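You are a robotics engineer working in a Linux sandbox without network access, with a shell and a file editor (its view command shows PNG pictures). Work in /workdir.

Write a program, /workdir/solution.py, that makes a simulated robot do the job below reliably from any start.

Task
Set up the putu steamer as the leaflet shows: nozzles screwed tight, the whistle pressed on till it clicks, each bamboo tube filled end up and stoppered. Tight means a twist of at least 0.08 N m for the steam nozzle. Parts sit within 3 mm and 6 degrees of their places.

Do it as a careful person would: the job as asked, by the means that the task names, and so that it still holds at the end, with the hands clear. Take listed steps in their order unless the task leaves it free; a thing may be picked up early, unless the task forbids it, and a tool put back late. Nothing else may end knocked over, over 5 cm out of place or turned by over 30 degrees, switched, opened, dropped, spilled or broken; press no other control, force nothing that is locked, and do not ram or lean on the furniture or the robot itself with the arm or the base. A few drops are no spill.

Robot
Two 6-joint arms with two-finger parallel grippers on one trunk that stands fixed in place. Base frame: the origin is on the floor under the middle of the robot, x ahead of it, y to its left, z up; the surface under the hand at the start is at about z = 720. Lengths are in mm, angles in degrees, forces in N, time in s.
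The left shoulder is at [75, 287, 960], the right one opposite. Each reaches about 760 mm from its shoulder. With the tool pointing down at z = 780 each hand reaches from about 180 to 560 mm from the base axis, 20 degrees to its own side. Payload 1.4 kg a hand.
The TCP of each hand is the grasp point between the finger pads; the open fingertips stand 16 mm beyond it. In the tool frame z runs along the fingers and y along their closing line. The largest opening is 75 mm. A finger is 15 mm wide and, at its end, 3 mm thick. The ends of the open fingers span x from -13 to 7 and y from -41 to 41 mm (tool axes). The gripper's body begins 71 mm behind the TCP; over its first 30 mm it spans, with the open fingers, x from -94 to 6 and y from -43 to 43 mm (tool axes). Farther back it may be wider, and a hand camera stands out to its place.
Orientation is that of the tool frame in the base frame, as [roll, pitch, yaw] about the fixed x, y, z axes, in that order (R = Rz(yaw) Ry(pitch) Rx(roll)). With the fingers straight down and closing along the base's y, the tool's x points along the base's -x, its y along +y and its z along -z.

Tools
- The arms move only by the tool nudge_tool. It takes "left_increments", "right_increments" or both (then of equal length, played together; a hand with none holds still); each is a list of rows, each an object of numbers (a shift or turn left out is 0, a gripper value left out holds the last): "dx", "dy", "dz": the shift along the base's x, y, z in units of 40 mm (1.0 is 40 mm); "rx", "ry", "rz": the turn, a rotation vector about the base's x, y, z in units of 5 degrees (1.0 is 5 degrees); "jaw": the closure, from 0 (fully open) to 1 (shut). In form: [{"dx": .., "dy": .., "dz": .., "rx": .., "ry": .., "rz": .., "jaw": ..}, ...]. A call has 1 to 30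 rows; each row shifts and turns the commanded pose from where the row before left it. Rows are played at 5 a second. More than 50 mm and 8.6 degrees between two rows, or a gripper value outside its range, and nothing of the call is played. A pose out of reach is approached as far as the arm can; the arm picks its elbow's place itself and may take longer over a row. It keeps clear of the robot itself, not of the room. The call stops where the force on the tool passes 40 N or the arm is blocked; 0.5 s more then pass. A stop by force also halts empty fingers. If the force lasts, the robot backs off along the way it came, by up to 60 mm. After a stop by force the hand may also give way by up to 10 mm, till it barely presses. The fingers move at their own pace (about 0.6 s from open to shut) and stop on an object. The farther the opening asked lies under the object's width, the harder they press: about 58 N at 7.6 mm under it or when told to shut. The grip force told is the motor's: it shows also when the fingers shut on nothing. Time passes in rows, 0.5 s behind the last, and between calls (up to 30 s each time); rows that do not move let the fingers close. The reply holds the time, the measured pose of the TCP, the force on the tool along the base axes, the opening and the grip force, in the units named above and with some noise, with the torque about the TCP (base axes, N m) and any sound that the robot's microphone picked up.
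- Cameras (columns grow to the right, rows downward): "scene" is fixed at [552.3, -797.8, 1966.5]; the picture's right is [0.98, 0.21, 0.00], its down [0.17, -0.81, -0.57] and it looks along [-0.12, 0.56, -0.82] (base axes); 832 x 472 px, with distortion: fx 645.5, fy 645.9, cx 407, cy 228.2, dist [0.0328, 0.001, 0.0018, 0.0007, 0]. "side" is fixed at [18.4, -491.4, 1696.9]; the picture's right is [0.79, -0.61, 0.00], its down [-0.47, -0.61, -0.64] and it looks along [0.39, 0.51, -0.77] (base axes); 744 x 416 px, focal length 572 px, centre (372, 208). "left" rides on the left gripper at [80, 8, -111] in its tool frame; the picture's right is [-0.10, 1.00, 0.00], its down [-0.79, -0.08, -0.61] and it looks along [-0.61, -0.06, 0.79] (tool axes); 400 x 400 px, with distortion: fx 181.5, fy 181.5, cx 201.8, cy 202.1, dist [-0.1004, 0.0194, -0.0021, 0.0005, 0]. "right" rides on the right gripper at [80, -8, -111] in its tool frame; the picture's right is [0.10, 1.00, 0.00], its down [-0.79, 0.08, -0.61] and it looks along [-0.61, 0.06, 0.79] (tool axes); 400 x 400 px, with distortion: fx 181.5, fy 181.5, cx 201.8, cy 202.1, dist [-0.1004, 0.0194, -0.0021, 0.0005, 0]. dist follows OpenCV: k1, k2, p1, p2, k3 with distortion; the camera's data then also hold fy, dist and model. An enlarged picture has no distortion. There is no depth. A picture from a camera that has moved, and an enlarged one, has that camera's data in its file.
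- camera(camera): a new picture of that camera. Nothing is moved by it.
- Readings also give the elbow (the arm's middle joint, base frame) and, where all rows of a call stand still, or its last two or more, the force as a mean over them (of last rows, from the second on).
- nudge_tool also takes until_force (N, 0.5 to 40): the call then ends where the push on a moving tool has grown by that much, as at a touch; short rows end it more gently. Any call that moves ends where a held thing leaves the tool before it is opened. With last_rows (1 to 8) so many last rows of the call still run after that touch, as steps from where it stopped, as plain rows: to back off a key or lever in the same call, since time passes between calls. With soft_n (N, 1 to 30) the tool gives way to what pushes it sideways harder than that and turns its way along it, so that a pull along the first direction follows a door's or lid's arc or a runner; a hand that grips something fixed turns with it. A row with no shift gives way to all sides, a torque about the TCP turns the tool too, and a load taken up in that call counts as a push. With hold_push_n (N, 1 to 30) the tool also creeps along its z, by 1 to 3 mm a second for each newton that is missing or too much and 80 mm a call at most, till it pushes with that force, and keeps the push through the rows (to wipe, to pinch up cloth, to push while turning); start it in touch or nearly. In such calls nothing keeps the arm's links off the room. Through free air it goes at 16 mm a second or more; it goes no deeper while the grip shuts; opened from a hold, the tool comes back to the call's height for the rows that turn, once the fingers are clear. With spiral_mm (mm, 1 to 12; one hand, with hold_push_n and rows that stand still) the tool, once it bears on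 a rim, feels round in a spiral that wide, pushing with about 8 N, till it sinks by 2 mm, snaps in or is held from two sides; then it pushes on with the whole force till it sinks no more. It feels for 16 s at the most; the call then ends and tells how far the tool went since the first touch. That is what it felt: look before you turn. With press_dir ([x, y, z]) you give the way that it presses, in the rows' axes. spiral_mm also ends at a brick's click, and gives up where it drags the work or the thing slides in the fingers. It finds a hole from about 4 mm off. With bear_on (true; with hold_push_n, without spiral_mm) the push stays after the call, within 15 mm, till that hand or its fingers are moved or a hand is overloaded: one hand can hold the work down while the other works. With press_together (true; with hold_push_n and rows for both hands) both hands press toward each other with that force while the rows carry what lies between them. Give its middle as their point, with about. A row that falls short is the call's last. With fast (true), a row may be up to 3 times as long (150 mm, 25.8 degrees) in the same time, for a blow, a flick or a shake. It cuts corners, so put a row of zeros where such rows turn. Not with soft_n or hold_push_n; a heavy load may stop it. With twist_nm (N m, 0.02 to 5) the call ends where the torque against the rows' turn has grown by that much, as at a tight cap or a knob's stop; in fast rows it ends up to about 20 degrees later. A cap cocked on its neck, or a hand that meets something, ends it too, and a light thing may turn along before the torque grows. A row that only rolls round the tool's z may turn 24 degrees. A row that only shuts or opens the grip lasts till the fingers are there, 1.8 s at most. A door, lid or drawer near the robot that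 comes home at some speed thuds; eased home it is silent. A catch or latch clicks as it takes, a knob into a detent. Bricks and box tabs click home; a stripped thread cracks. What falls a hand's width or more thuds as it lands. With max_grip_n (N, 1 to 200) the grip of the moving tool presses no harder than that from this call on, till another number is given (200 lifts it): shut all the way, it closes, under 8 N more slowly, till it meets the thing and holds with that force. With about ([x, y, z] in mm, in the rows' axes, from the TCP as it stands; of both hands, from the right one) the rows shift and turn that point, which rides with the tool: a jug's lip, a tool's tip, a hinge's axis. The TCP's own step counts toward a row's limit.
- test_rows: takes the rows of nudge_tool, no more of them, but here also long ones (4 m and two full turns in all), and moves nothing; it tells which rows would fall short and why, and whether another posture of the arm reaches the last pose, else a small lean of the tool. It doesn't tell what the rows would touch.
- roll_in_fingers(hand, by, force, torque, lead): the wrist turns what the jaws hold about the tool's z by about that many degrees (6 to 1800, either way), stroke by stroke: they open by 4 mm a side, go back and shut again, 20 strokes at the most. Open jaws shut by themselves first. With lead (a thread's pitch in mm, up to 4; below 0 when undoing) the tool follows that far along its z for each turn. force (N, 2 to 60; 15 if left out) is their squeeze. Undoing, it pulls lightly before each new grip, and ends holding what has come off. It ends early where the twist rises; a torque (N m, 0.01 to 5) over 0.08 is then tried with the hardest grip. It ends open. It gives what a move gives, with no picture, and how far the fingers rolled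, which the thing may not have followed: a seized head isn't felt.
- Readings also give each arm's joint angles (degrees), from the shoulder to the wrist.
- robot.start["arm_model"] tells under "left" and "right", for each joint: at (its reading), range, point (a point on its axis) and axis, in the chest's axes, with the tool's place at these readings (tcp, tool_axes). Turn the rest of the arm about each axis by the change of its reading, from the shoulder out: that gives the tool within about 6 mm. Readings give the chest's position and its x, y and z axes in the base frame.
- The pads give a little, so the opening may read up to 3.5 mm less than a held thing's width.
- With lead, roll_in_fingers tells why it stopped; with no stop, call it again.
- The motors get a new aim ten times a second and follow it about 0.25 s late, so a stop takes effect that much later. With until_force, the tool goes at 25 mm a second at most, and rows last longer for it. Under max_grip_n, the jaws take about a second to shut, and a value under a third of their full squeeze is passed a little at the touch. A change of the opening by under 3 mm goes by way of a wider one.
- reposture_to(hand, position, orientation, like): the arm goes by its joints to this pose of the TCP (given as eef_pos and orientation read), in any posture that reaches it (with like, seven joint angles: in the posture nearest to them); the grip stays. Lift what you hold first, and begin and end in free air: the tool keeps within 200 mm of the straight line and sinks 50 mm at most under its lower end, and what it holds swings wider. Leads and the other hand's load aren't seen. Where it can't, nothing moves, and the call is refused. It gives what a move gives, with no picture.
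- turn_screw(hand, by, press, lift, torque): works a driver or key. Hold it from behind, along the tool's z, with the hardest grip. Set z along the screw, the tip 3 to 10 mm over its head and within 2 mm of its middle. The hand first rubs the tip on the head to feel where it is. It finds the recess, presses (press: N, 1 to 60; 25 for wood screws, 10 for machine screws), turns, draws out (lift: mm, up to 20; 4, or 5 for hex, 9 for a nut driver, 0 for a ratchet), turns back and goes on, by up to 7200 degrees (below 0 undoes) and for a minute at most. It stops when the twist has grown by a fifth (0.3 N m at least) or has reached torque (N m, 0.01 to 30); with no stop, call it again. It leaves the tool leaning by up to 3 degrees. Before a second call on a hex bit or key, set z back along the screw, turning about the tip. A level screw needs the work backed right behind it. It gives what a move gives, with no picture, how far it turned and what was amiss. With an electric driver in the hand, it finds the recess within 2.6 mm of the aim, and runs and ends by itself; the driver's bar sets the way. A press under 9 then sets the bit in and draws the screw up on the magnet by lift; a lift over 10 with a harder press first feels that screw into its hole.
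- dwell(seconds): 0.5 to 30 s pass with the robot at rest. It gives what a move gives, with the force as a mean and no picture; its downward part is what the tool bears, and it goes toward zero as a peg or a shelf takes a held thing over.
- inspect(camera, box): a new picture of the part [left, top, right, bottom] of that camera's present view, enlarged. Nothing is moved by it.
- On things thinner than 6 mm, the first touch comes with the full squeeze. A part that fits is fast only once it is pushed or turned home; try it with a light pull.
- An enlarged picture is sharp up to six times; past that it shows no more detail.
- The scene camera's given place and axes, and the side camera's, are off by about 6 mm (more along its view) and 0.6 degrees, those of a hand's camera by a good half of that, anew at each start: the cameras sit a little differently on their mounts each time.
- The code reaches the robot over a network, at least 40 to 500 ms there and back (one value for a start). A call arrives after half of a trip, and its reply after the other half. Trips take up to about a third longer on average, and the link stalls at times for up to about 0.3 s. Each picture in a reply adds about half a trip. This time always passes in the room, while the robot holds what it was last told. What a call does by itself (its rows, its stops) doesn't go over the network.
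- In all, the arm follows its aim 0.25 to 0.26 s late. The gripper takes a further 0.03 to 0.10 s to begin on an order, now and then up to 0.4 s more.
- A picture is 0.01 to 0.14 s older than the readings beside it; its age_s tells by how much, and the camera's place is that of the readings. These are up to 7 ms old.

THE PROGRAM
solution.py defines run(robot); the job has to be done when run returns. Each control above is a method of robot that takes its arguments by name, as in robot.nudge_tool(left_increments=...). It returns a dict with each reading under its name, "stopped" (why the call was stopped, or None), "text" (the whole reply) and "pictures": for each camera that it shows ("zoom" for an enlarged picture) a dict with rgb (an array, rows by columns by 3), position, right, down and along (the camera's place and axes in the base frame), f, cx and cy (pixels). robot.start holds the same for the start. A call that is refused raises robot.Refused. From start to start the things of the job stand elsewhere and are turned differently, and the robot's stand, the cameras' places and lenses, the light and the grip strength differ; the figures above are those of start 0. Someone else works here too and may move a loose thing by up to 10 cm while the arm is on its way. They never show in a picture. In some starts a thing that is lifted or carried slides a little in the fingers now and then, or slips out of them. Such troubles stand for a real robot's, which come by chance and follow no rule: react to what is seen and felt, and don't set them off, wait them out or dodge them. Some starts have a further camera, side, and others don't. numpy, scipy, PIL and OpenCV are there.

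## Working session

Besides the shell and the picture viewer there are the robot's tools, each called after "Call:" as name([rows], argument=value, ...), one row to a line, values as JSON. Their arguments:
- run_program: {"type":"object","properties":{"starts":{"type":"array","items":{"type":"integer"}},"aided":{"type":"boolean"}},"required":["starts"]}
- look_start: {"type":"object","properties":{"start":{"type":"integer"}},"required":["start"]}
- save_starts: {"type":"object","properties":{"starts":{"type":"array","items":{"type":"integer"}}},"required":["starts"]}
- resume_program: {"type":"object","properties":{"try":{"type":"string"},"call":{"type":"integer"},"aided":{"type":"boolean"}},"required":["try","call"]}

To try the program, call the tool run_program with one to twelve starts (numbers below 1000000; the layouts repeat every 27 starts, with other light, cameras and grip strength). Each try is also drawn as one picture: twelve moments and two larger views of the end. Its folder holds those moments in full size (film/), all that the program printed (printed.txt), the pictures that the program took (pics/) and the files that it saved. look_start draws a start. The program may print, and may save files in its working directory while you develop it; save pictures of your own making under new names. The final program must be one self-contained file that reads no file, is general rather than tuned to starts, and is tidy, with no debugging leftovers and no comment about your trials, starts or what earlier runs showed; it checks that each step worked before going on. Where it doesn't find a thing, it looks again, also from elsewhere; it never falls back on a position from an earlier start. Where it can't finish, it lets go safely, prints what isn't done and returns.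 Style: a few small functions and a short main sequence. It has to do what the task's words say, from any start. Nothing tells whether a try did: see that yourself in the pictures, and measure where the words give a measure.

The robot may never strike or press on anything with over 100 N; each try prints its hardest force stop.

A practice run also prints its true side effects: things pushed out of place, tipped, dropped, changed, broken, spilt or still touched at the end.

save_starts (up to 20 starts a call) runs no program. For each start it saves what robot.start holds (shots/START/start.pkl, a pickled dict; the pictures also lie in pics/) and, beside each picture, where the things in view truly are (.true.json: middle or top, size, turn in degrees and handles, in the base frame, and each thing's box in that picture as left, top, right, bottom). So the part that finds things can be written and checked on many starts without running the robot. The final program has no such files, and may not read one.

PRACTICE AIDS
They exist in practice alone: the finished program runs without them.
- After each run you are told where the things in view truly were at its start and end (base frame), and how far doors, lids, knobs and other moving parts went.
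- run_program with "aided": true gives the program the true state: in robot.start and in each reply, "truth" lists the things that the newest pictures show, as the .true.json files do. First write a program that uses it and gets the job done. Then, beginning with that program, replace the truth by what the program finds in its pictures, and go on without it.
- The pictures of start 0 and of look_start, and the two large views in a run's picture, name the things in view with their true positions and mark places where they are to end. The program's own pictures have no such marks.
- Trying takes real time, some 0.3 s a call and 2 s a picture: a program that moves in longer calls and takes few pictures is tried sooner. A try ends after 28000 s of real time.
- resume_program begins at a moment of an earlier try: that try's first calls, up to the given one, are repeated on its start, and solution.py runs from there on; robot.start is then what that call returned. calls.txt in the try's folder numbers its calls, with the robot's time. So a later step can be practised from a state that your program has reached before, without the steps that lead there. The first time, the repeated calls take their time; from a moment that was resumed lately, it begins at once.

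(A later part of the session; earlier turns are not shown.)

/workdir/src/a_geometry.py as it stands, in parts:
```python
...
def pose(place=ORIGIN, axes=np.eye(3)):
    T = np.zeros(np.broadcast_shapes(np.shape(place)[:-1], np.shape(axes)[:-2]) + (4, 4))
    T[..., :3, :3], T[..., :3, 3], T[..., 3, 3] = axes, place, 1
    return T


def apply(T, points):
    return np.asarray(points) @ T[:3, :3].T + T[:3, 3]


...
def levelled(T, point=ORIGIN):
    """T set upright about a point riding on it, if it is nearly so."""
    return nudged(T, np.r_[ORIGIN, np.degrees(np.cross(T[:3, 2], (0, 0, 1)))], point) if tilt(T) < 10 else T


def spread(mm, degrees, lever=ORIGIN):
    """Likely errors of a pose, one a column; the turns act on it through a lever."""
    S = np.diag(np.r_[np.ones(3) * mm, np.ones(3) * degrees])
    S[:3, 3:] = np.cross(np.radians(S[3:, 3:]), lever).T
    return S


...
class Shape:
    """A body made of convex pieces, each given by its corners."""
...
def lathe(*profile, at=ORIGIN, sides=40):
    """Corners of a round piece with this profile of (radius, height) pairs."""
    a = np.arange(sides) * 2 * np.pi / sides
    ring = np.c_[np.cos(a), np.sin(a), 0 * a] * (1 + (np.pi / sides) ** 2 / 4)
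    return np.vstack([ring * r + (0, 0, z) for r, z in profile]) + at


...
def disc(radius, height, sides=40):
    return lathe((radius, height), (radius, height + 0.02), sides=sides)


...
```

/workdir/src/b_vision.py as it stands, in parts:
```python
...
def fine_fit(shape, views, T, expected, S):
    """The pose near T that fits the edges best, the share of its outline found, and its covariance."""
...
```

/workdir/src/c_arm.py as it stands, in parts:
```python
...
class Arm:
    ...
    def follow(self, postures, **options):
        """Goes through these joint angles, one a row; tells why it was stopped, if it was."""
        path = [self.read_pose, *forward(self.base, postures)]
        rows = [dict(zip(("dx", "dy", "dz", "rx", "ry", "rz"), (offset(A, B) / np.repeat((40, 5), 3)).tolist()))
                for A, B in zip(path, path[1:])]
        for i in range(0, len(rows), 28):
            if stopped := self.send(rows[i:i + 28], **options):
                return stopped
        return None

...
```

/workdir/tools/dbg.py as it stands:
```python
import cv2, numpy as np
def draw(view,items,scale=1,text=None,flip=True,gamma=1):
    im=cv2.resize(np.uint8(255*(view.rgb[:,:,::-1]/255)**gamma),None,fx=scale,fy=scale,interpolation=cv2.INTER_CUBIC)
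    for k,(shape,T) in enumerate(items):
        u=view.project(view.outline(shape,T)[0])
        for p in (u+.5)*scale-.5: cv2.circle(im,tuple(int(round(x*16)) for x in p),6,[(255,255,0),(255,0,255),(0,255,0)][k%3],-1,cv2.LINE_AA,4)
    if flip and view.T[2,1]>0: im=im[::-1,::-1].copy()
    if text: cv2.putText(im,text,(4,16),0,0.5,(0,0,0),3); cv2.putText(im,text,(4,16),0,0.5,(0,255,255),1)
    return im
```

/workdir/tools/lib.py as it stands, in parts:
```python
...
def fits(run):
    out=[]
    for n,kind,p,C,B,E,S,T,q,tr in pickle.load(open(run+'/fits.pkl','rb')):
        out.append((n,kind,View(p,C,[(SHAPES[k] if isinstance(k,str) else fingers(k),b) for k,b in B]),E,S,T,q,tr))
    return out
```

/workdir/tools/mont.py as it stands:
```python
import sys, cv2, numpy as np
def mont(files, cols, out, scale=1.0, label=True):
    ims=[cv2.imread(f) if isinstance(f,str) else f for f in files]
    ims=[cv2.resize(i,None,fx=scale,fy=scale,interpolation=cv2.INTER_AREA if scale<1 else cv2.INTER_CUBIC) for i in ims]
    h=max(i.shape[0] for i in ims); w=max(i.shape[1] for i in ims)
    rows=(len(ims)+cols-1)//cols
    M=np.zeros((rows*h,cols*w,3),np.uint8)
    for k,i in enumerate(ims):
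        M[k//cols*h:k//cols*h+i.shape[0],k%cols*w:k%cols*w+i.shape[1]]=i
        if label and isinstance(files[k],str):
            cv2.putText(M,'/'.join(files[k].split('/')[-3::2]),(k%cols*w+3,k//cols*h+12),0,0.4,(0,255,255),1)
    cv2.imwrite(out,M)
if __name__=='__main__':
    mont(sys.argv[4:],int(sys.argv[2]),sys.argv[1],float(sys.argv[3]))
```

```bash
cd /workdir && cat src/g_steps.py tools/tail.py tools/x1.py tools/build.sh
```

```text
# ---------------------------------------------------------------- steps

PITCH = 1.3


def steer(arm, goal, tolerance):
    """Moves until a fresh measurement of the goal agrees with where the tool is."""
    for _ in range(7):
        T = goal()
        miss = offset(arm.T, T, PAD)
        if norm(miss[:3] * (1, 1, 0.6)) < tolerance and norm(miss[3:]) < 1.5 * tolerance:
            return
        arm.glide(T, 5, until_force=15)
        tolerance *= 1.1


def calibrate(bench, arm):
    boiler = bench.landmark
    for k, (heading, slope) in enumerate(((25, 55), (65, 45), (-15, 50), (25, 30))):
        bench.travel(arm, vantage(arm, boiler.middle, -arm.side * heading, slope, bench.obstacles(arm)))
        bench.sight(arm, boiler, STILL if k else 2 * STALE)
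    bench.park(arm)


def take(bench, part, leg):
    arm, handling = leg.arm, HANDLING[part.kind]

    def goal():
        bench.sight(arm, part)
        return backed(levelled(part.T, part.shape.middle) @ leg.grip, distance)

    part.T = leg.source
    bench.park(bench.other(arm))
    arm.jaws(handling.width + 18)
    bench.travel(arm, backed(part.T @ leg.grip, handling.hover + 15))
    bench.sight(arm, part, STALE)
    for distance, tolerance in ((handling.hover, 3), (6, 2), (0, 0.8)):
        steer(arm, goal, tolerance)
    arm.jaws(0, handling.force)
    if abs(arm.width - handling.width + 1) > 4:
        raise Setback(f"the fingers did not close on the {part.kind}")
    arm.load, arm.hold = part, inv(arm.T) @ part.T
    arm.glide(raised(arm.T, 25), 6)
    bench.sight(arm, part, LOOSE)


def put_on(bench, arm, host, seat):
    """Slides the held part onto its host, where its pose is to be seat."""
    part, handling = arm.load, HANDLING[arm.load.kind]

    def goal(height=0, doubt=STILL):
        view = bench.sight(arm, part, LOOSE)
        if part.kind != "lid":
            bench.sight(arm, host, doubt, [view])
        return raised(levelled(host.T @ seat), height) @ inv(arm.hold)

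    def height():
        return -offset(arm.T, goal(), arm.hold[:3, 3])[2]

    bench.travel(arm, raised(host.T @ seat, 45) @ inv(arm.hold))
    arm.glide(goal(35, STALE), 5, until_force=15)
    for _ in range(4):
        steer(arm, lambda: goal(handling.entry + 3.5), 0.6)
        arm.touch_down(handling.entry + 3.5 - handling.slips_to)
        if height() < (handling.slips_to * 2 + handling.entry) / 3:
            return
        log('MISSED',offset(arm.T, goal(), arm.hold[:3, 3]))
    raise Setback(f"the {part.kind} does not slide on")


def let_go(arm):
    part, arm.load = arm.load, None
    arm.jaws(HANDLING[part.kind].width + 18)
    arm.glide(backed(arm.T, HANDLING[part.kind].hover), 6)


def swing(arm, axis, angle, drop=0.0, **options):
    """Takes the tool round an upright axis, counter-clockwise as seen from above."""
    step, point = np.array([0, 0, -drop, 0, 0, angle]), apply(inv(arm.T), axis)
    shares = np.linspace(0, 1, int(abs(angle) / 6) + 2)[1:]
    return arm.follow(arm.joints_for(np.array([nudged(arm.T, step * share, point) for share in shares])), **options)


def free_arc(bench, arm, nozzle, grip):
    """The first and last heading between which the hand can go round a nozzle from where it is."""
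    headings = bearing(arm.T[:3, 1]) - 90 + np.arange(-150, 151, 5)
    poses = np.array([pose(nozzle.T[:3, 3], turn("z", heading)) for heading in headings]) @ grip
    free = comfort(arm, poses, "nozzle", bench.obstacles(arm, nozzle)) > 0.3
    free &= abs(arm.joints_for(poses)[:, 5]) < 65
    arcs = label(free | (abs(headings - headings[30]) < 11))[0]
    return headings[free & (arcs == arcs[30])][[-1, 0]]


def screw_tight(bench, arm, grip, seat):
    """Turns the held nozzle down its stud, stroke by stroke, until it resists from the start of one."""
    nozzle, arm.load = arm.load, None
    first, last = free_arc(bench, arm, nozzle, grip)

    def heading():
        return (bearing(arm.T[:3, 1]) - 90 - last + 90) % 360 - 90 + last

    def goal():
        bench.sight(arm, nozzle)
        return pose(levelled(nozzle.T, nozzle.shape.middle)[:3, 3], turn("z", first)) @ grip

    arm.jaws(0, 28)
    for _ in range(int(2000 / (first - last)) + 3):
        start = heading()
        stopped = swing(arm, nozzle.middle, last - start, (start - last) / 360 * PITCH, twist_nm=0.16)
        log('STROKE',round(start),round(heading()),bool(stopped),nozzle.T[2,3].round(1))
        if stopped and start - heading() < 20:
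            arm.load, arm.hold = nozzle, inv(arm.T) @ nozzle.T
            return
        arm.jaws(42)
        swing(arm, nozzle.middle, first - heading())
        steer(arm, goal, 1.5)
        arm.jaws(0, 28)
    raise Setback("the nozzle does not come tight")



# ---- dev hooks
import pickle, time, traceback, os, sys
sys.path.insert(0,'/workdir/tools')
from dbg import draw
np.set_printoptions(precision=1,suppress=True,linewidth=190)
_F=None; _N=[0]; _FITS=[]; _TRUTH=[]; _MV=[]
def log(*a): print(_N[0],*a,file=_F,flush=True)
class Spy:
    def __init__(s,r): s.r=r; s.start=r.start; s.Refused=r.Refused
    def __getattr__(s,name):
        def call(**k):
            r=getattr(s.r,name)(**k); _N[0]+=1
            if 'truth' in r and name in('inspect','camera'): _TRUTH[:]=r['truth']
            if name=='nudge_tool':
                h='left' if 'left_increments' in k else 'right'; rows=k[h+'_increments']
                _MV.append((_N[0],h,k,{a:b for a,b in r.items() if a not in('pictures','truth')}))
                d=np.array([[x.get(a,0) for a in('dx','dy','dz','rx','ry','rz')] for x in rows]).sum(0)*np.repeat((40,5),3)
                extra={a[-24:]:(b[11:70] if a=='stopped' else b) for a,b in r.items() if b is not None and not a.startswith(('left_','right_','chest','stopped in')) and 'joints allow' not in a and a not in('text','clock','pictures','truth')}
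                log(f"  mv {h[0]} n{len(rows)} {d} {' '.join(f'{a[:5]}={b}' for a,b in k.items() if 'incr' not in a and a!='press_dir')} -> {np.array(r[h+'_eef_pos'])} F{np.array(r.get(h+'_mean force',r[h+'_contact_force']))} M{list(map(float,r[h+'_wrist_torque']))} w{r[h+'_width']} g{r[h+'_gripper_force']} t{r['clock']:.0f}",extra or '')
            return r
        return call
_locate=locate
def locate(shape,views,expected,S):
    T,q,c=_locate(shape,views,expected,S)
    if sys._getframe(1).f_code.co_name not in('scan','<listcomp>'):
        kind=([k for k,v in SHAPES.items() if v is shape]+['fingers'])[0]; v=views[0]
        tr=[t for t in _TRUTH if t['name'].endswith(kind) and norm(np.array(t['centre'])-apply(T,shape.middle))<30]
        log(f" see {kind} q{q:.2f} at{T[:3,3]} tilt{tilt(T):.1f} d{offset(expected,T,shape.middle)} sd{np.sqrt(np.diag(c))[:3]}",*[(t['centre'],t['yaw'],t['tilt']) for t in tr])
        os.makedirs('fit',exist_ok=True); cv2.imwrite(f'fit/{_N[0]:04d}_{kind}.jpg',draw(v,[(shape,T)],1,f'{_N[0]} {kind} {q:.2f}',gamma=.8))
        _FITS.append((_N[0],kind,dict(rgb=v.rgb,f=v.f,cx=v.centre[0]+.5,cy=v.centre[1]+.5),v.T,[(([k for k,x in SHAPES.items() if x is s]+[round(2*abs(s.corners[0,1]))])[0],B) for s,B in v.blockers],expected,S,T,q,tr))
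    return T,q,c
_learn=Calibration.learn
def _l(s,arm,*a):
    c=_learn(s,arm,*a); log(f'   learn {c:.1f}',s.state[:4],s.state[4:].reshape(2,-1)[arm.side<0 and 1 or 0])
Calibration.learn=_l
_best=best_leg
def best_leg(arms,kind,*a,**k):
    leg=_best(arms,kind,*a,**k); log(f'PLAN {kind} {leg.arm.name} lean {180-tilt(leg.grip):.0f} merit {leg.merit:.2f}',leg.source[:3,3],leg.target[:3,3]); return leg
best_leg=best_leg
def true_things(tr):
    out={}
    for t in tr:
        k=t['name'].split()[-1]; T=pose([*t['centre'][:2],t['foot_top_z'][0]+(10.5 if k=='lid' else 0)],turn('z',t['yaw']+90))
        if k=='leaflet': T=T@pose((-96,0,0))
        if k!='tray': out[(k,tuple(t['centre']))]=Thing(k,T)
    return list(out.values())
_run=globals().get('run')
def run(robot):
    global _F
    _F=open('log.txt','w')
    try: globals().get('experiment',_run)(Spy(robot))
    except Exception: log(traceback.format_exc())
    finally: pickle.dump(({a:b for a,b in robot.start.items() if a!='pictures'},_MV),open('moves.pkl','wb')); pickle.dump(_FITS,open('fits.pkl','wb')); log('END cpu',time.process_time())
def mount(bench,part,host,place):
    leg=best_leg(bench.arms,part.kind,part.T,host.T@pose(place),[t for t in bench.things if t is not part],11 if part.kind=='nozzle' else 1)
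    seat=inv(host.T)@leg.target; take(bench,part,leg); put_on(bench,leg.arm,host,seat); log('SEAT',part.kind,offset(host.T@seat,part.T)); return leg,seat
def after(bench,leg,part,host,seat):
    let_go(leg.arm); bench.steamer.append(part)
    if part.kind=='lid': bench.landmark=part; bench.calibration.state[2]+=83; bench.calibration.loosen(z=2)
    bench.calibration.loosen(3,3,.1,1)
    if part.kind!='lid': bench.sight(leg.arm,host)
    bench.sight(leg.arm,part,LOOSE); log('AFTER',part.kind,offset(host.T@seat,part.T))
def experiment(robot):
    bench=Bench(robot); bench.things+=true_things(robot.start['truth'])
    of=lambda k:sorted([t for t in bench.things if t.kind==k],key=lambda t:-t.T[1,3])
    boiler=of('boiler')[0]; bench.landmark=boiler; bench.steamer=[boiler]
    for arm in bench.arms: bench.park(arm); bench.find_fingers(arm)
    for arm in bench.arms[::-1]: calibrate(bench,arm)
    lid=of('lid')[0]; leg,seat=mount(bench,lid,boiler,(0,0,83)); after(bench,leg,lid,boiler,seat)
    p=of('nozzle')[1]; leg,seat=mount(bench,p,lid,STUDS[1]); arm=leg.arm; screw_tight(bench,arm,leg.grip,seat)
    for g,t in((28,.16),(45,.16),(45,.3)):
        arm.jaws(0,g); log('TWIST',g,t); swing(arm,p.middle,-20,twist_nm=t)
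    after(bench,leg,p,lid,seat)
    p=of('whistle')[0]; leg,seat=mount(bench,p,lid,PIPE); arm=leg.arm
    for f in(8,14,20,28):
        c=arm.clicks; log('PRESS',f); arm.press(f); bench.sight(arm,lid); bench.sight(arm,p,LOOSE); log('SEAT',offset(lid.T@seat,p.T))
        if arm.clicks>c: break
    after(bench,leg,p,lid,seat)
    t=of('tube')[1]; leg,seat=mount(bench,t,lid,STUDS[1]); after(bench,leg,t,lid,seat)
    p=of('stopper')[1]; leg,seat=mount(bench,p,t,(0,0,56)); after(bench,leg,p,t,seat)
#!/bin/bash
cd /workdir; cat src/*.py tools/tail.py $1 > solution.py && OMP_NUM_THREADS=1 python3 tools/smoke.py
```

```bash
cd /workdir && sed -i 's/self.read_pose/self.reading/' src/c_arm.py && cat tools/smoke.py && tools/build.sh tools/x1.py; ls start0/pics
```

```text
import sys,os,pickle,numpy as np
sys.path.insert(0,'/workdir'); import solution as S
class Mock:
    class Refused(Exception): pass
    def __init__(s,n):
        s.start=pickle.load(open(f'/workdir/shots/{n}/start.pkl','rb')); s.start['truth']=pickle.load(open('/workdir/v/layouts.pkl','rb'))[n]
        s.r={k:v for k,v in s.start.items() if k not in('pictures','truth','arm_model')}; s.w=11
    def nudge_tool(s,**k):
        for h in('left','right'):
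            rows=k.get(h+'_increments',[]); assert len(rows)<=30
            T=S.pose(s.r[h+'_eef_pos'],S.turn('xyz',s.r[h+'_orientation']))
            for x in rows[:1 if 'twist_nm' in k else 6 if k.get('until_force')==5 and 0 else 99]:
                d=np.array([x.get(a,0) for a in('dx','dy','dz','rx','ry','rz')])*np.repeat((40,5),3); assert S.norm(d[:3])<50 and S.norm(d[3:])<8.6,d
                T=S.nudged(T,d)
                if 'jaw' in x: s.r[h+'_width']=75*(1-x['jaw']) if x['jaw']<1 else s.w
            s.r[h+'_eef_pos']=T[:3,3].round(1); s.r[h+'_orientation']=S.Rotation.from_matrix(T[:3,:3]).as_euler('xyz',degrees=True).round(1); s.r[h+'_mean force']=[0,0,0]
        return dict(s.r,stopped='x'*30 if 'twist_nm' in k else None)
    def inspect(s,camera,box):
        p=dict(s.start['pictures'][camera])
        if camera in('left','right'):
            rp=lambda r:S.pose(r[camera+'_eef_pos'],S.turn('xyz',r[camera+'_orientation'])); C=rp(s.r)@S.inv(rp(s.start))@S.camera_pose(p)
            p.update(position=C[:3,3],right=C[:3,0],down=C[:3,1],along=C[:3,2])
        return {'pictures':{'zoom':p}}
m=Mock(int(sys.argv[1]) if sys.argv[1:] else 1)
def fake(shape,views,T,Sp):
    for k,h in S.HANDLING.items():
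        if S.SHAPES[k] is shape and (k!='lid' or T[2,3]<760): m.w=h.width
    return T,.8,np.eye(6)*.1
S._locate=fake
os.makedirs('/tmp/smoke',exist_ok=True); os.chdir('/tmp/smoke'); S.run(m)
t=open('log.txt').read(); print(t[t.index('Traceback'):][-700:] if 'Traceback' in t else t.splitlines()[-1])
205 END cpu 4.819524369
000_left.json
000_left.png
000_right.json
000_right.png
000_scene.json
000_scene.png
000_side.json
000_side.png
```

View /workdir/start0/pics/000_scene.png

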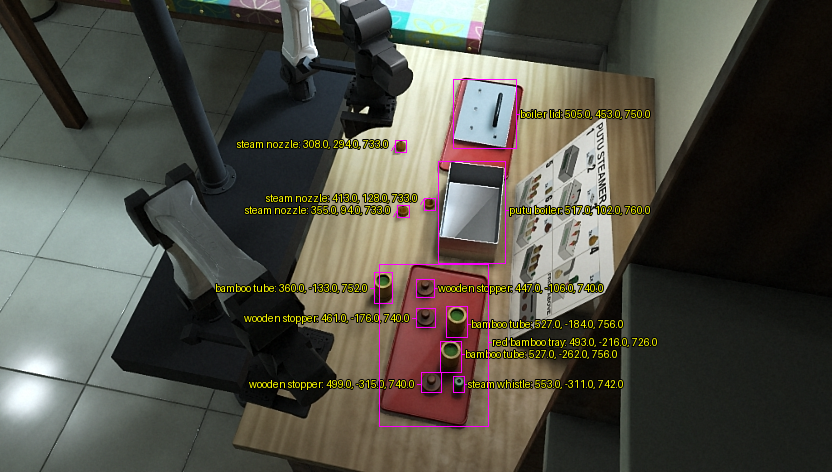

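Call:
run_program(starts=[8], aided=true)

```text
start 8: the program ran to its end; ended at 527 s after 364 calls; force stops 0; side effects: none; picture: runs/015_start8/film.png
truly, at the start (base frame, mm): putu boiler middle [527.0, -7.0, 760.0], turned -83.0 degrees; boiler lid middle [493.0, 349.0, 750.0], turned -90.0 degrees; bamboo tube middle [550.0, -189.0, 756.0], turned 26.0 degrees; wooden stopper middle [447.0, -186.0, 740.0], turned -23.0 degrees; bamboo tube middle [522.0, -294.0, 756.0], turned 32.0 degrees; wooden stopper middle [455.0, -272.0, 740.0], turned 24.0 degrees; bamboo tube middle [451.0, -429.0, 756.0], turned -54.0 degrees; wooden stopper middle [447.0, -362.0, 740.0], turned -90.0 degrees; steam nozzle middle [702.0, 324.0, 733.0], turned 164.0 degrees; steam nozzle middle [362.0, 235.0, 733.0], turned -9.0 degrees; steam nozzle middle [411.0, -74.0, 733.0], turned 159.0 degrees; steam whistle middle [362.0, -474.0, 738.0], turned -8.0 degrees; red bamboo tray middle [493.0, -316.0, 726.0], turned -90.0 degrees; red putu tray middle [493.0, 304.0, 726.0], turned -90.0 degrees
truly, at the end (base frame, mm): putu boiler middle [527.0, -6.0, 760.0], turned -83.0 degrees; boiler lid middle [527.0, -6.0, 818.0], turned -82.0 degrees; bamboo tube middle [511.0, -214.0, 756.0], turned 25.0 degrees; wooden stopper middle [447.0, -186.0, 740.0], turned -23.0 degrees; bamboo tube middle [500.0, -9.0, 835.0], turned 71.0 degrees; wooden stopper middle [500.0, -8.0, 875.0], turned 58.0 degrees; bamboo tube middle [451.0, -429.0, 756.0], turned -54.0 degrees; wooden stopper middle [447.0, -362.0, 740.0], turned -90.0 degrees; steam nozzle middle [702.0, 324.0, 733.0], turned 164.0 degrees; steam nozzle middle [499.0, -10.0, 816.0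], turned -74.0 degrees; steam nozzle middle [411.0, -74.0, 733.0], turned 159.0 degrees; steam whistle middle [574.0, -87.0, 821.0], turned 51.0 degrees; steamer leaflet middle [758.0, -56.0, 853.0], turned -80.0 degrees; red putu tray middle [493.0, 304.0, 726.0], turned -90.0 degrees; red bamboo tray middle [493.0, -316.0, 726.0], turned -90.0 degrees
```

```bash
cd /workdir && L=$(ls -d runs/*|tail -1)/log.txt; grep -E "PLAN|SEAT|AFTER|MISSED|Error|Setback:|hold_|until=[15] |END|PRESS" $L | cut -c1-230; grep -A1 TWIST $L | cut -c1-230; grep STROKE $L; grep learn $L | cut -c1-150 | sed -n '1,12p;$p'
```

```text
24 PLAN lid left lean 40 merit 0.78 [493.  349.  734.5] [529.8  -7.3 803.7]
59   mv l n27 [ -0.    0.  -19.5   0.    0.   -0. ] until=5 -> [557.3  -5.3 840.4] F[-0.7  1.3 -3. ] M[0.05, -0.15, -0.05] w11.6 g57.8 t97 {'stopped': 'row 13 (left hand): the force on the tool changed by as muc'}
60   mv l n17 [ -0.    0.  -11.5  -0.   -0.    0. ] until=5 -> [557.3  -5.6 837.4] F[-0.6  1.1  0. ] M[-0.01, -0.13, -0.05] w11.6 g58.1 t99 {'stopped': 'row 10 (left hand): the force on the tool changed by as muc'}
61 SEAT lid [-0.  -1.1  1.8 -1.1 -0.7  0. ]
64 AFTER lid [-0.  -1.2  1.8 -1.1 -0.7  0. ]
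64 PLAN nozzle left lean 35 merit 0.92 [362. 235. 720.] [502.4 -13.2 805.1]
102   mv l n24 [ -0.    0.  -17.5   0.    0.    0. ] until=5 -> [495.6  -8.1 836.1] F[-2.2  2.3 -0.3] M[-0.01, -0.04, 0.03] w24.3 g21.9 t148 {'stopped': 'row 15 (left hand): the force on the tool changed by as muc'}
103   mv l n17 [ -0.    0.  -11.7   0.   -0.    0. ] until=5 -> [495.3  -8.  830.9] F[ 0.8 -0.1  4.1] M[0.03, 0.07, 0.05] w24.1 g21.3 t151 {'stopped': 'row 11 (left hand): the force on the tool changed by as muc'}
105 SEAT nozzle [-0.6  0.5  4.1 -0.1  0.1  0.4]
199 AFTER nozzle [-0.8 -0.3  0.6  0.   0.5 -8. ]
199 PLAN whistle right lean 30 merit 0.98 [ 362. -474.  720.] [579.2 -85.7 804.9]
229   mv r n27 [ -0.1  -0.  -19.5   0.    0.   -0. ] until=5 -> [573.6 -86.7 859.8] F[-2.5 -1.4  0.8] M[-0.02, -0.04, 0.0] w20.1 g36.2 t376 {'stopped': 'row 6 (right hand): the force on the tool changed by as muc'}
230   mv r n23 [ -0.1  -0.  -16.7   0.   -0.    0. ] until=5 -> [573.4 -87.1 859.6] F[-1.3 -0.1 -0.8] M[0.01, 0.03, -0.04] w20.1 g36.5 t377 {'stopped': 'row 2 (right hand): the force on the tool changed by as muc'}
234 MISSED [ -0.5   0.5 -11.9  -0.1  -0.    0.6]
254   mv r n27 [ -0.1  -0.  -19.5  -0.    0.    0. ] until=5 -> [572.4 -86.6 848.3] F[-4.6 -1.2 -0.7] M[-0.07, -0.06, 0.01] w20.1 g36.6 t398 {'stopped': 'row 25 (right hand): the force on the tool changed by as mu', 'heard': 'snap
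256 SEAT whistle [-0.9 -0.8  0.9 -0.6  0.5 -0.1]
256 PRESS 8
257   mv r n10 [0 0 0 0 0 0] hold_=8 -> [572.  -87.1 846.4] F[-2.8 -1.5  8.1] M[-0.06, 0.08, -0.03] w20.1 g36.9 t402 
258   mv r n13 [-0. -0. -8. -0.  0.  0.] until=1 -> [572.1 -86.9 848. ] F[1.5 0.9 3.4] M[-0.01, 0.02, -0.04] w20.1 g37.2 t403 {'stopped': 'row 2 (right hand): the force on the tool changed by as muc'}
260 SEAT [-1.  -1.2  0.9 -0.6  0.8 -0.2]
260 PRESS 14
261   mv r n10 [0 0 0 0 0 0] hold_=14 -> [571.9 -86.2 845.4] F[-3.7 -2.  13.6] M[-0.08, 0.14, 0.0] w20.1 g36.3 t407 
262   mv r n13 [-0. -0. -8.  0. -0. -0.] until=1 -> [571.8 -85.7 847.8] F[-2.1  0.1  1.8] M[0.01, 0.02, -0.01] w20.1 g36.8 t408 {'stopped': 'row 4 (right hand): the force on the tool changed by as muc'}
264 SEAT [-0.9 -1.1  0.9 -0.7  0.8 -0.2]
264 PRESS 20
265   mv r n10 [0 0 0 0 0 0] hold_=20 -> [571.5 -85.5 844.1] F[-5.8 -3.  18.4] M[-0.05, 0.1, -0.03] w20.1 g36.5 t412 
266   mv r n13 [-0.1 -0.  -8.   0.   0.   0. ] until=1 -> [571.7 -85.3 847.1] F[-5.5 -2.5  4.2] M[0.12, -0.16, -0.05] w20.1 g36.0 t413 {'stopped': 'row 2 (right hand): the force on the tool changed by as muc'}
268 SEAT [-1.  -1.2  1.1 -0.7  0.8 -0.2]
268 PRESS 28
269   mv r n10 [0 0 0 0 0 0] hold_=28 -> [571.2 -85.4 841.7] F[-8.7 -4.8 23.9] M[-0.05, 0.13, -0.06] w20.1 g36.3 t416 
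270   mv r n13 [-0.1 -0.  -8.   0.  -0.   0. ] until=1 -> [572.  -85.  846.5] F[-5.1 -2.3  5.7] M[0.08, 0.03, 0.02] w20.1 g36.2 t417 {'stopped': 'row 2 (right hand): the force on the tool changed by as muc'}
272 SEAT [-1.  -1.4  0.9 -0.8  0.8 -0.3]
276 AFTER whistle [-0.7 -1.2  1.  -0.7  0.6 -0.2]
276 PLAN tube right lean 30 merit 0.97 [ 522. -294.  724.] [503.1 -10.7 804.2]
318   mv r n30 [ -0.2  -0.1 -21.9   0.   -0.    0. ] until=5 -> [496.8  -7.  878.2] F[-2.1 -1.2 -1.5] M[-0.04, -0.04, 0.0] w36.9 g22.3 t470 {'stopped': 'row 11 (right hand): the force on the tool changed by as mu'}
319   mv r n29 [ -0.2  -0.1 -21.5   0.   -0.   -0. ] until=5 -> [495.1  -8.1 867.1] F[-2.8 -1.3  0.3] M[0.01, 0.02, -0.01] w36.9 g21.6 t474 {'stopped': 'row 17 (right hand): the force on the tool changed by as mu'}
320   mv r n16 [ -0.1  -0.1 -10.5   0.    0.    0. ] until=5 -> [495.6  -8.6 867.2] F[-2.3 -2.9  0.8] M[0.04, -0.02, 0.0] w36.9 g22.4 t475 {'stopped': 'row 3 (right hand): the force on the tool changed by as muc'}
322 SEAT tube [-4.1 -4.1  3.7 -2.6  3.6 -0.5]
326 AFTER tube [-3.1 -2.8  4.7  0.5 -0.6 -0.2]
326 PLAN stopper right lean 30 merit 0.97 [ 455. -272.  724.] [498.7 -12.5 865.3]
357   mv r n27 [ -0.2  -0.1 -19.5   0.   -0.    0. ] until=5 -> [492.1 -11.9 909.3] F[-2.2 -1.7  0.2] M[0.0, -0.03, -0.02] w16.3 g28.2 t520 {'stopped': 'row 15 (right hand): the force on the tool changed by as mu'}
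358   mv r n15 [ -0.1  -0.1 -10.1   0.    0.   -0. ] until=5 -> [492.8 -12.  909.6] F[-1.5 -1.1  0.1] M[-0.02, 0.0, -0.01] w16.3 g28.3 t522 {'stopped': 'row 5 (right hand): the force on the tool changed by as muc'}
360 SEAT stopper [ 0.9  0.3  0.5 -0.  -0.1  0.2]
364 AFTER stopper [ 5.1  4.8 -8.3 -0.5  0.2  0.3]
364 END cpu 37.532591531
190 TWIST 28 0.16
191   mv l n6 [  0.6   2.4   0.9  -0.2  -0.8 -20.3] twist=0.16 -> [491.1 -14.  822.5] F[-1.5  3.4 -0.2] M[-0.03, -0.03, -0.11] w24.3 g28.2 t325 {'stopped': 'row 3 (left hand): the torque grew by the amount asked; the'}
--
192 TWIST 45 0.16
193   mv l n6 [  0.7   2.5   0.9  -0.2  -0.8 -20.3] twist=0.16 -> [491.6 -13.8 823. ] F[-4.   3.  -0.5] M[-0.12, -0.12, -0.14] w24.3 g46.6 t327 {'stopped': 'row 3 (left hand): the torque grew by the amount asked; the'}
--
194 TWIST 45 0.3
195   mv l n6 [  0.7   2.5   0.9  -0.2  -0.8 -20.3] twist=0.3 -> [491.  -12.9 822.8] F[-2.   2.8  0.7] M[-0.01, -0.06, -0.09] w24.5 g47.3 t330 {'stopped': 'row 3 (left hand): the torque grew by the amount asked; the'}
107 STROKE -34 -94 False 808.1
113 STROKE 26 -93 False 808.1
123 STROKE 26 -94 False 808.2
129 STROKE 26 -93 False 807.5
135 STROKE 26 -93 False 806.9
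147 STROKE 26 -94 False 806.5
153 STROKE 26 -94 False 806.1
163 STROKE 26 -94 False 806.6
171 STROKE 26 -94 False 805.2
181 STROKE 26 -32 True 805.5
189 STROKE 26 25 True 804.6
8    learn 0.5 [531.   -7.9 720.1   7.4] [ 0.   0.1  0.1  1.9 -0.9  0.3 -0.   0.  -1.   0.   0.   0.1  0.   0.  -0. ]
10    learn 0.3 [530.3  -7.4 720.1   7.4] [ 0.   0.1  0.   1.8 -1.   0.3 -0.   0.  -1.2  0.4  0.   0.  -0.   0.1 -0. ]
12    learn 1.1 [530.6  -6.2 720.1   7.6] [-0.   0.   0.   1.9 -0.9  0.5 -0.   0.  -1.1 -0.3 -0.1  0.3 -0.1  0.1 -0. ]
14    learn 1.2 [530.6  -6.5 720.1   7.5] [-0.  -0.   0.   2.  -0.8  0.4 -0.   0.  -1.2 -0.3 -0.1  0.2 -0.1  0.2 -0. ]
17    learn 0.5 [531.1  -6.5 720.1   7.3] [ 0.1  0.   0.   0.4  1.8  1.8 -0.  -0.3 -1.3  0.1 -0.   0.2 -0.  -0.  -0. ]
19    learn 0.3 [530.7  -6.3 720.1   7.5] [ 0.   0.1  0.   0.5  2.   2.1 -0.  -0.3 -1.2  0.2 -0.1  0.1  0.  -0.  -0. ]
21    learn 1.9 [531.4  -6.8 720.2   7.3] [ 0.1  0.1 -0.1  0.6  1.9  1.9 -0.1 -0.1 -1.4 -0.4  0.2  0.4  0.1  0.  -0. ]
23    learn 2.0 [530.4  -6.5 720.2   7.7] [-0.1 -0.1  0.   0.7  2.   2.5 -0.2  0.2 -1.7 -0.6  0.3  0.4  0.  -0.  -0. ]
64    learn 1.6 [530.2  -9.5 804.6   7.5] [-0.  -0.   0.1  0.7  2.1  2.2 -0.2  0.3 -2.  -0.8  0.1  0.4  0.1  0.  -0. ]
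83    learn 0.8 [530.5  -8.4 804.2   7.5] [ 0.  -0.1  0.1  0.6  2.   2.1 -0.1  0.5 -1.4 -0.4 -0.6  0.9  0.1  0.   0. ]
86    learn 0.8 [530.8  -8.  804.2   7.5] [ 0.  -0.1  0.2  0.5  2.   2.1 -0.   0.5 -1.2 -0.2 -0.8  1.2  0.1  0.   0. ]
89    learn 2.1 [531.1  -7.5 804.1   7.6] [ 0.  -0.1  0.2  0.5  2.   2.   0.   0.6 -1.  -0.  -1.   1.4  0.1  0.1  0. ]
325    learn 0.4 [530.3  -5.4 804.    7.6] [ 0.1 -0.8  0.1  2.8 -0.8  0.1 -0.2 -0.2 -1.2 -0.1  0.2  0.3  0.   0.2 -0. ]
```

View /workdir/runs/015_start8/film.png

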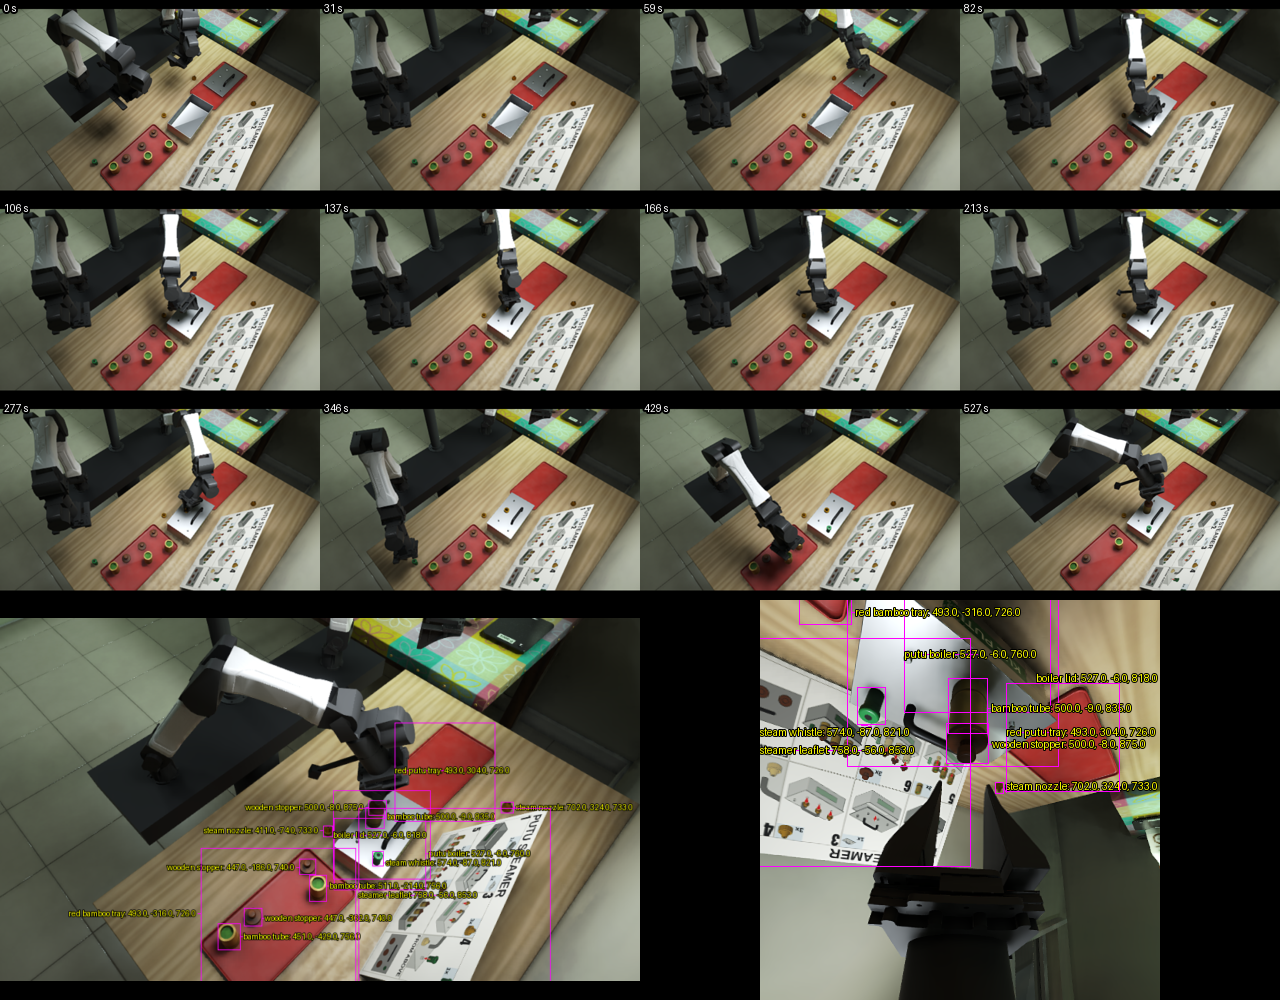

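```bash
cd /workdir && L=$(ls -d runs/*|tail -1)/log.txt; grep -o "'heard.*" $L; awk '$1>=279 && $1<=364' $L | grep -E "see (tube|stopper)" | cut -c1-170 | awk 'NR%3==1'; cat tools/show.py; cat tools/lib.py
```

```text
'heard': 'snap'}
279  see tube q0.64 at[ 520.2 -295.9  727.9] tilt0.6 d[-2.  -1.6  3.9 -0.5 -0.3 -0. ] sd[0.4 0.1 0.4] ([522.0, -294.0, 756.0], 32.0, 0)
283  see tube q0.66 at[ 516.8 -297.6  728. ] tilt0.9 d[-0.5 -0.1  0.2 -0.7  0.6 -0. ] sd[0.3 0.1 0.3] ([522.0, -294.0, 756.0], 32.0, 0)
288  see tube q0.72 at[ 517.3 -296.8  725. ] tilt0.7 d[-0.1  0.7 -0.4 -0.6  0.4 -0. ] sd[0.4 0.1 0.2] ([522.0, -294.0, 756.0], 32.0, 0)
297  see tube q0.64 at[499.4  -9.5 840. ] tilt0.7 d[ 0.1 -1.  -0.2 -0.7 -0.4 -1.3] sd[0.3 0.2 0.2] ([499.0, -8.0, 869.0], 68.0, 1)
306  see tube q0.67 at[502.4 -10.3 821.2] tilt0.2 d[ 0.1  0.1 -0.2  0.2 -0.  -0.5] sd[0.3 0.3 0.2] ([502.0, -6.0, 850.0], 71.0, 0)
315  see tube q0.68 at[501.9 -10.6 819. ] tilt0.2 d[-2.7 -2.6  0.7 -0.4  0.6 -0.6] sd[0.3 0.3 0.2] ([503.0, -6.0, 847.0], 71.0, 0)
329  see stopper q0.89 at[ 457.6 -273.8  720.6] tilt0.4 d[ 2.7 -1.7 -3.4 -0.3  0.2 -0. ] sd[0.4 0.1 0.4] ([455.0, -272.0, 740.0], 24.0, 0)
333  see stopper q0.84 at[ 457.8 -273.4  720.6] tilt0.6 d[-0.  -0.  -0.  -0.4  0.4 -0. ] sd[0.3 0.1 0.3] ([455.0, -272.0, 740.0], 24.0, 0)
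338  see stopper q0.76 at[ 457.8 -271.3  720.5] tilt0.6 d[-0.2  1.8  0.2 -0.4  0.5  0. ] sd[0.3 0.1 0.2] ([455.0, -272.0, 740.0], 24.0, 0)
346  see stopper q0.69 at[500.  -12.4 912.3] tilt1.2 d[-0.2 -0.5 -0.3 -0.2  0.  -0.3] sd[0.3 0.3 0.2] ([498.0, -12.0, 928.0], 57.0, 2)
350  see tube q0.60 at[497.  -14.9 810.2] tilt0.3 d[ 0.4 -0.9  0.1 -0.1  0.3  0. ] sd[0.2 0.2 0.3] ([500.0, -9.0, 835.0], 71.0, 0)
355  see stopper q0.66 at[497.1 -15.8 877.5] tilt0.1 d[-0.1 -0.3 -0.4 -0.1 -0.  -0.1] sd[0.3 0.3 0.2] ([494.0, -14.0, 892.0], 59.0, 0)
360  see tube q0.92 at[497.6 -14.7 811.4] tilt0.1 d[-0.4  0.2  1.   0.1  0.   0. ] sd[0.3 0.2 0.6] ([500.0, -9.0, 835.0], 71.0, 0)
import sys,glob,os
from mont import mont
if os.path.exists('v/a.png'): os.remove('v/a.png')
run=glob.glob(f'runs/{sys.argv[1]}')[0]; fs=sorted(glob.glob(run+'/fit/*.jpg'))
mont([min(fs,key=lambda f:abs(int(os.path.basename(f)[:4])-int(n))) for n in sys.argv[2:]],4,'v/a.png',label=False)
import glob as _g
for _f in sorted(_g.glob('/workdir/src/*.py')): exec(compile(open(_f).read(),_f,'exec'))
import pickle,time,sys,json
from dbg import draw
from mont import mont
np.set_printoptions(precision=2,suppress=True,linewidth=190)
def true_things(L):
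    out={}
    for l in L:
        for t in l[2].get('truth',[]):
            k=t['name'].split()[-1]; T=pose([*t['centre'][:2],t['foot_top_z'][0]+(10.5 if k=='lid' else 0)],turn('z',t['yaw']+90))
            if k=='leaflet': T=T@pose((-96,0,0))
            out[(k,tuple(t['centre']))]=Thing(k,T)
    return list(out.values())
def fits(run):
    out=[]
    for n,kind,p,C,B,E,S,T,q,tr in pickle.load(open(run+'/fits.pkl','rb')):
        out.append((n,kind,View(p,C,[(SHAPES[k] if isinstance(k,str) else fingers(k),b) for k,b in B]),E,S,T,q,tr))
    return out
```

```bash
cd /workdir && python3 tools/show.py '015*' 279 283 288 306 315 329 350 360
```

```text
(no output)
```

View /workdir/v/a.png

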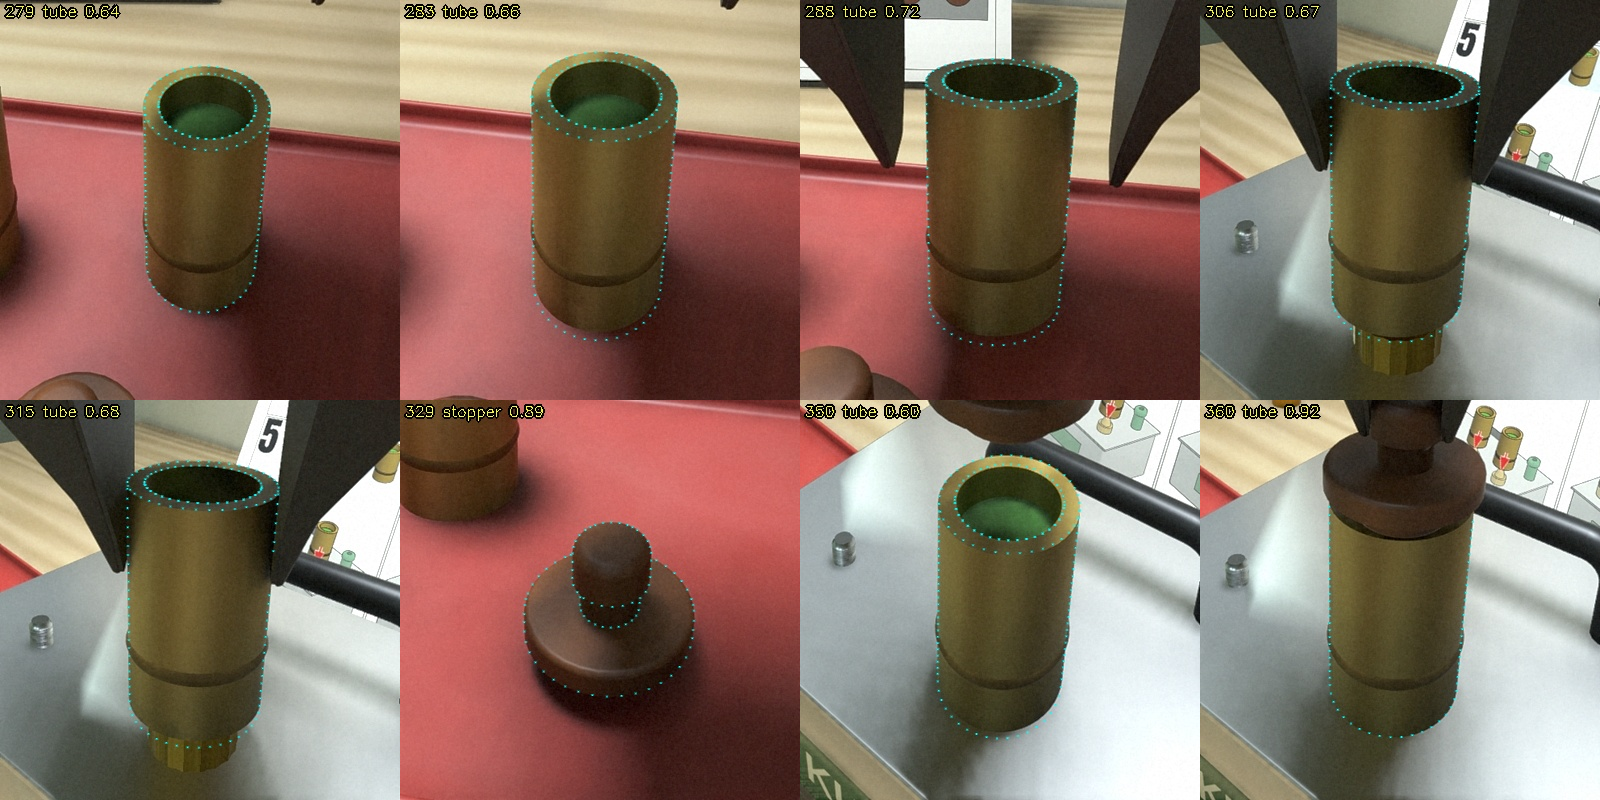

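```bash
cd /workdir && python3 -c "
import pickle
L=pickle.load(open('v/layouts.pkl','rb'))
print(L[0][2])
for n in sorted(L) if isinstance(L,dict) else range(len(L)):
    s={}
    for t in L[n]:
        k=t['name'].split()[-1]
        if k not in('tray','leaflet'): s.setdefault(k,set()).add(tuple(t['size']))
    print(n,s)
"
```

```text
{'name': 'bamboo tube', 'centre': [360.0, -133.0, 752.0], 'size': [38.0, 37.0, 64.0], 'yaw': 104.0, 'tilt': 0, 'foot_top_z': [720.0, 784.0], 'box': [93, 157, 121, 186]}
0 {'boiler': {(220.0, 130.0, 80.0)}, 'lid': {(226.0, 136.0, 51.0)}, 'tube': {(38.0, 37.0, 64.0)}, 'stopper': {(40.0, 40.0, 32.0)}, 'nozzle': {(26.0, 26.0, 26.0)}, 'whistle': {(22.0, 22.0, 36.0)}}
1 {'boiler': {(220.0, 130.0, 80.0)}, 'lid': {(226.0, 136.0, 51.0)}, 'tube': {(38.0, 37.0, 64.0)}, 'stopper': {(40.0, 40.0, 32.0)}, 'nozzle': {(26.0, 26.0, 26.0)}, 'whistle': {(22.0, 22.0, 36.0)}}
2 {'boiler': {(220.0, 130.0, 80.0)}, 'lid': {(226.0, 136.0, 51.0)}, 'tube': {(38.0, 37.0, 64.0)}, 'stopper': {(40.0, 40.0, 32.0)}, 'nozzle': {(26.0, 26.0, 26.0)}, 'whistle': {(22.0, 22.0, 36.0)}}
3 {'boiler': {(220.0, 130.0, 80.0)}, 'lid': {(226.0, 136.0, 51.0)}, 'tube': {(38.0, 37.0, 64.0)}, 'stopper': {(40.0, 40.0, 32.0)}, 'nozzle': {(26.0, 26.0, 26.0)}, 'whistle': {(22.0, 22.0, 36.0)}}
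4 {'boiler': {(220.0, 130.0, 80.0)}, 'lid': {(226.0, 136.0, 51.0)}, 'tube': {(38.0, 37.0, 64.0)}, 'stopper': {(40.0, 40.0, 32.0)}, 'nozzle': {(26.0, 26.0, 26.0)}, 'whistle': {(22.0, 22.0, 36.0)}}
5 {'boiler': {(220.0, 130.0, 80.0)}, 'lid': {(226.0, 136.0, 51.0)}, 'tube': {(38.0, 37.0, 64.0)}, 'stopper': {(40.0, 40.0, 32.0)}, 'nozzle': {(26.0, 26.0, 26.0)}, 'whistle': {(22.0, 22.0, 36.0)}}
6 {'boiler': {(220.0, 130.0, 80.0)}, 'lid': {(226.0, 136.0, 51.0)}, 'tube': {(38.0, 37.0, 64.0)}, 'stopper': {(40.0, 40.0, 32.0)}, 'nozzle': {(26.0, 26.0, 26.0)}, 'whistle': {(22.0, 22.0, 36.0)}}
7 {'boiler': {(220.0, 130.0, 80.0)}, 'lid': {(226.0, 136.0, 51.0)}, 'tube': {(38.0, 37.0, 64.0)}, 'stopper': {(40.0, 40.0, 32.0)}, 'nozzle': {(26.0, 26.0, 26.0)}, 'whistle': {(22.0, 22.0, 36.0)}}
8 {'boiler': {(220.0, 130.0, 80.0)}, 'lid': {(226.0, 136.0, 51.0)}, 'tube': {(38.0, 37.0, 64.0)}, 'stopper': {(40.0, 40.0, 32.0)}, 'nozzle': {(26.0, 26.0, 26.0)}, 'whistle': {(22.0, 22.0, 36.0)}}
9 {'boiler': {(220.0, 130.0, 80.0)}, 'lid': {(226.0, 136.0, 51.0)}, 'tube': {(38.0, 37.0, 64.0)}, 'stopper': {(40.0, 40.0, 32.0)}, 'nozzle': {(26.0, 26.0, 26.0)}, 'whistle': {(22.0, 22.0, 36.0)}}
10 {'boiler': {(220.0, 130.0, 80.0)}, 'lid': {(226.0, 136.0, 51.0)}, 'tube': {(38.0, 37.0, 64.0)}, 'stopper': {(40.0, 40.0, 32.0)}, 'nozzle': {(26.0, 26.0, 26.0)}, 'whistle': {(22.0, 22.0, 36.0)}}
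11 {'boiler': {(220.0, 130.0, 80.0)}, 'lid': {(226.0, 136.0, 51.0)}, 'tube': {(38.0, 37.0, 64.0)}, 'stopper': {(40.0, 40.0, 32.0)}, 'nozzle': {(26.0, 26.0, 26.0)}, 'whistle': {(22.0, 22.0, 36.0)}}
12 {'boiler': {(220.0, 130.0, 80.0)}, 'lid': {(226.0, 136.0, 51.0)}, 'tube': {(38.0, 37.0, 64.0)}, 'stopper': {(40.0, 40.0, 32.0)}, 'nozzle': {(26.0, 26.0, 26.0)}, 'whistle': {(22.0, 22.0, 36.0)}}
13 {'boiler': {(220.0, 130.0, 80.0)}, 'lid': {(226.0, 136.0, 51.0)}, 'tube': {(38.0, 37.0, 64.0)}, 'stopper': {(40.0, 40.0, 32.0)}, 'nozzle': {(26.0, 26.0, 26.0)}, 'whistle': {(22.0, 22.0, 36.0)}}
```

```bash
cd /workdir && cat > tools/t21.py <<'E'
from lib import *
F=[f for f in fits('/workdir/runs/015_start8') if f[1]=='tube' and f[0]<356][::2]
for Ro,Ri in product((18,18.5,19,19.3),(14,14.5,15)):
    sh=Shape(lathe((Ro,0),(Ro,64)),disc(Ri,64)); qs=[];ds=[]
    for n,k,v,E,S,T,q,tr in F:
        eye=v.T[:3,3]; m=apply(T,sh.middle); T2=pose((m-eye)*(Ro/18-1))@T
        T3,q,c=fine_fit(sh,[v],T2,levelled(T2),spread(5,2)); qs.append(q)
        if tr: ds.append(apply(T3,sh.middle)-tr[0]['centre'])
    print(Ro,Ri,np.mean(qs).round(3),np.mean(ds,0),np.std(ds,0))
E
cd tools && OMP_NUM_THREADS=1 python3 t21.py
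```

```text
18 14 0.679 [-1.79 -3.37  3.67] [2.07 1.41 1.92]
18 14.5 0.592 [-1.53 -3.14  3.72] [2.41 1.58 2.03]
18 15 0.556 [-2.02 -3.56  4.4 ] [2.07 1.34 2.01]
18.5 14 0.84 [ 0.82 -2.06  1.9 ] [1.   1.01 1.37]
18.5 14.5 0.709 [ 0.96 -1.97  1.88] [0.99 1.09 1.43]
18.5 15 0.628 [ 1.01 -1.94  1.95] [0.98 1.09 1.38]
19 14 0.873 [ 2.61 -1.01  0.39] [0.76 1.26 1.16]
19 14.5 0.789 [ 2.87 -0.98  0.16] [0.67 1.22 1.32]
19 15 0.693 [ 2.57 -1.16  0.34] [0.68 0.94 1.3 ]
19.3 14 0.695 [ 4.4   0.05 -1.66] [0.98 1.63 1.47]
19.3 14.5 0.709 [ 4.51  0.05 -1.69] [0.92 1.6  1.56]
19.3 15 0.653 [ 4.44  0.12 -1.51] [1.06 1.62 1.51]
```

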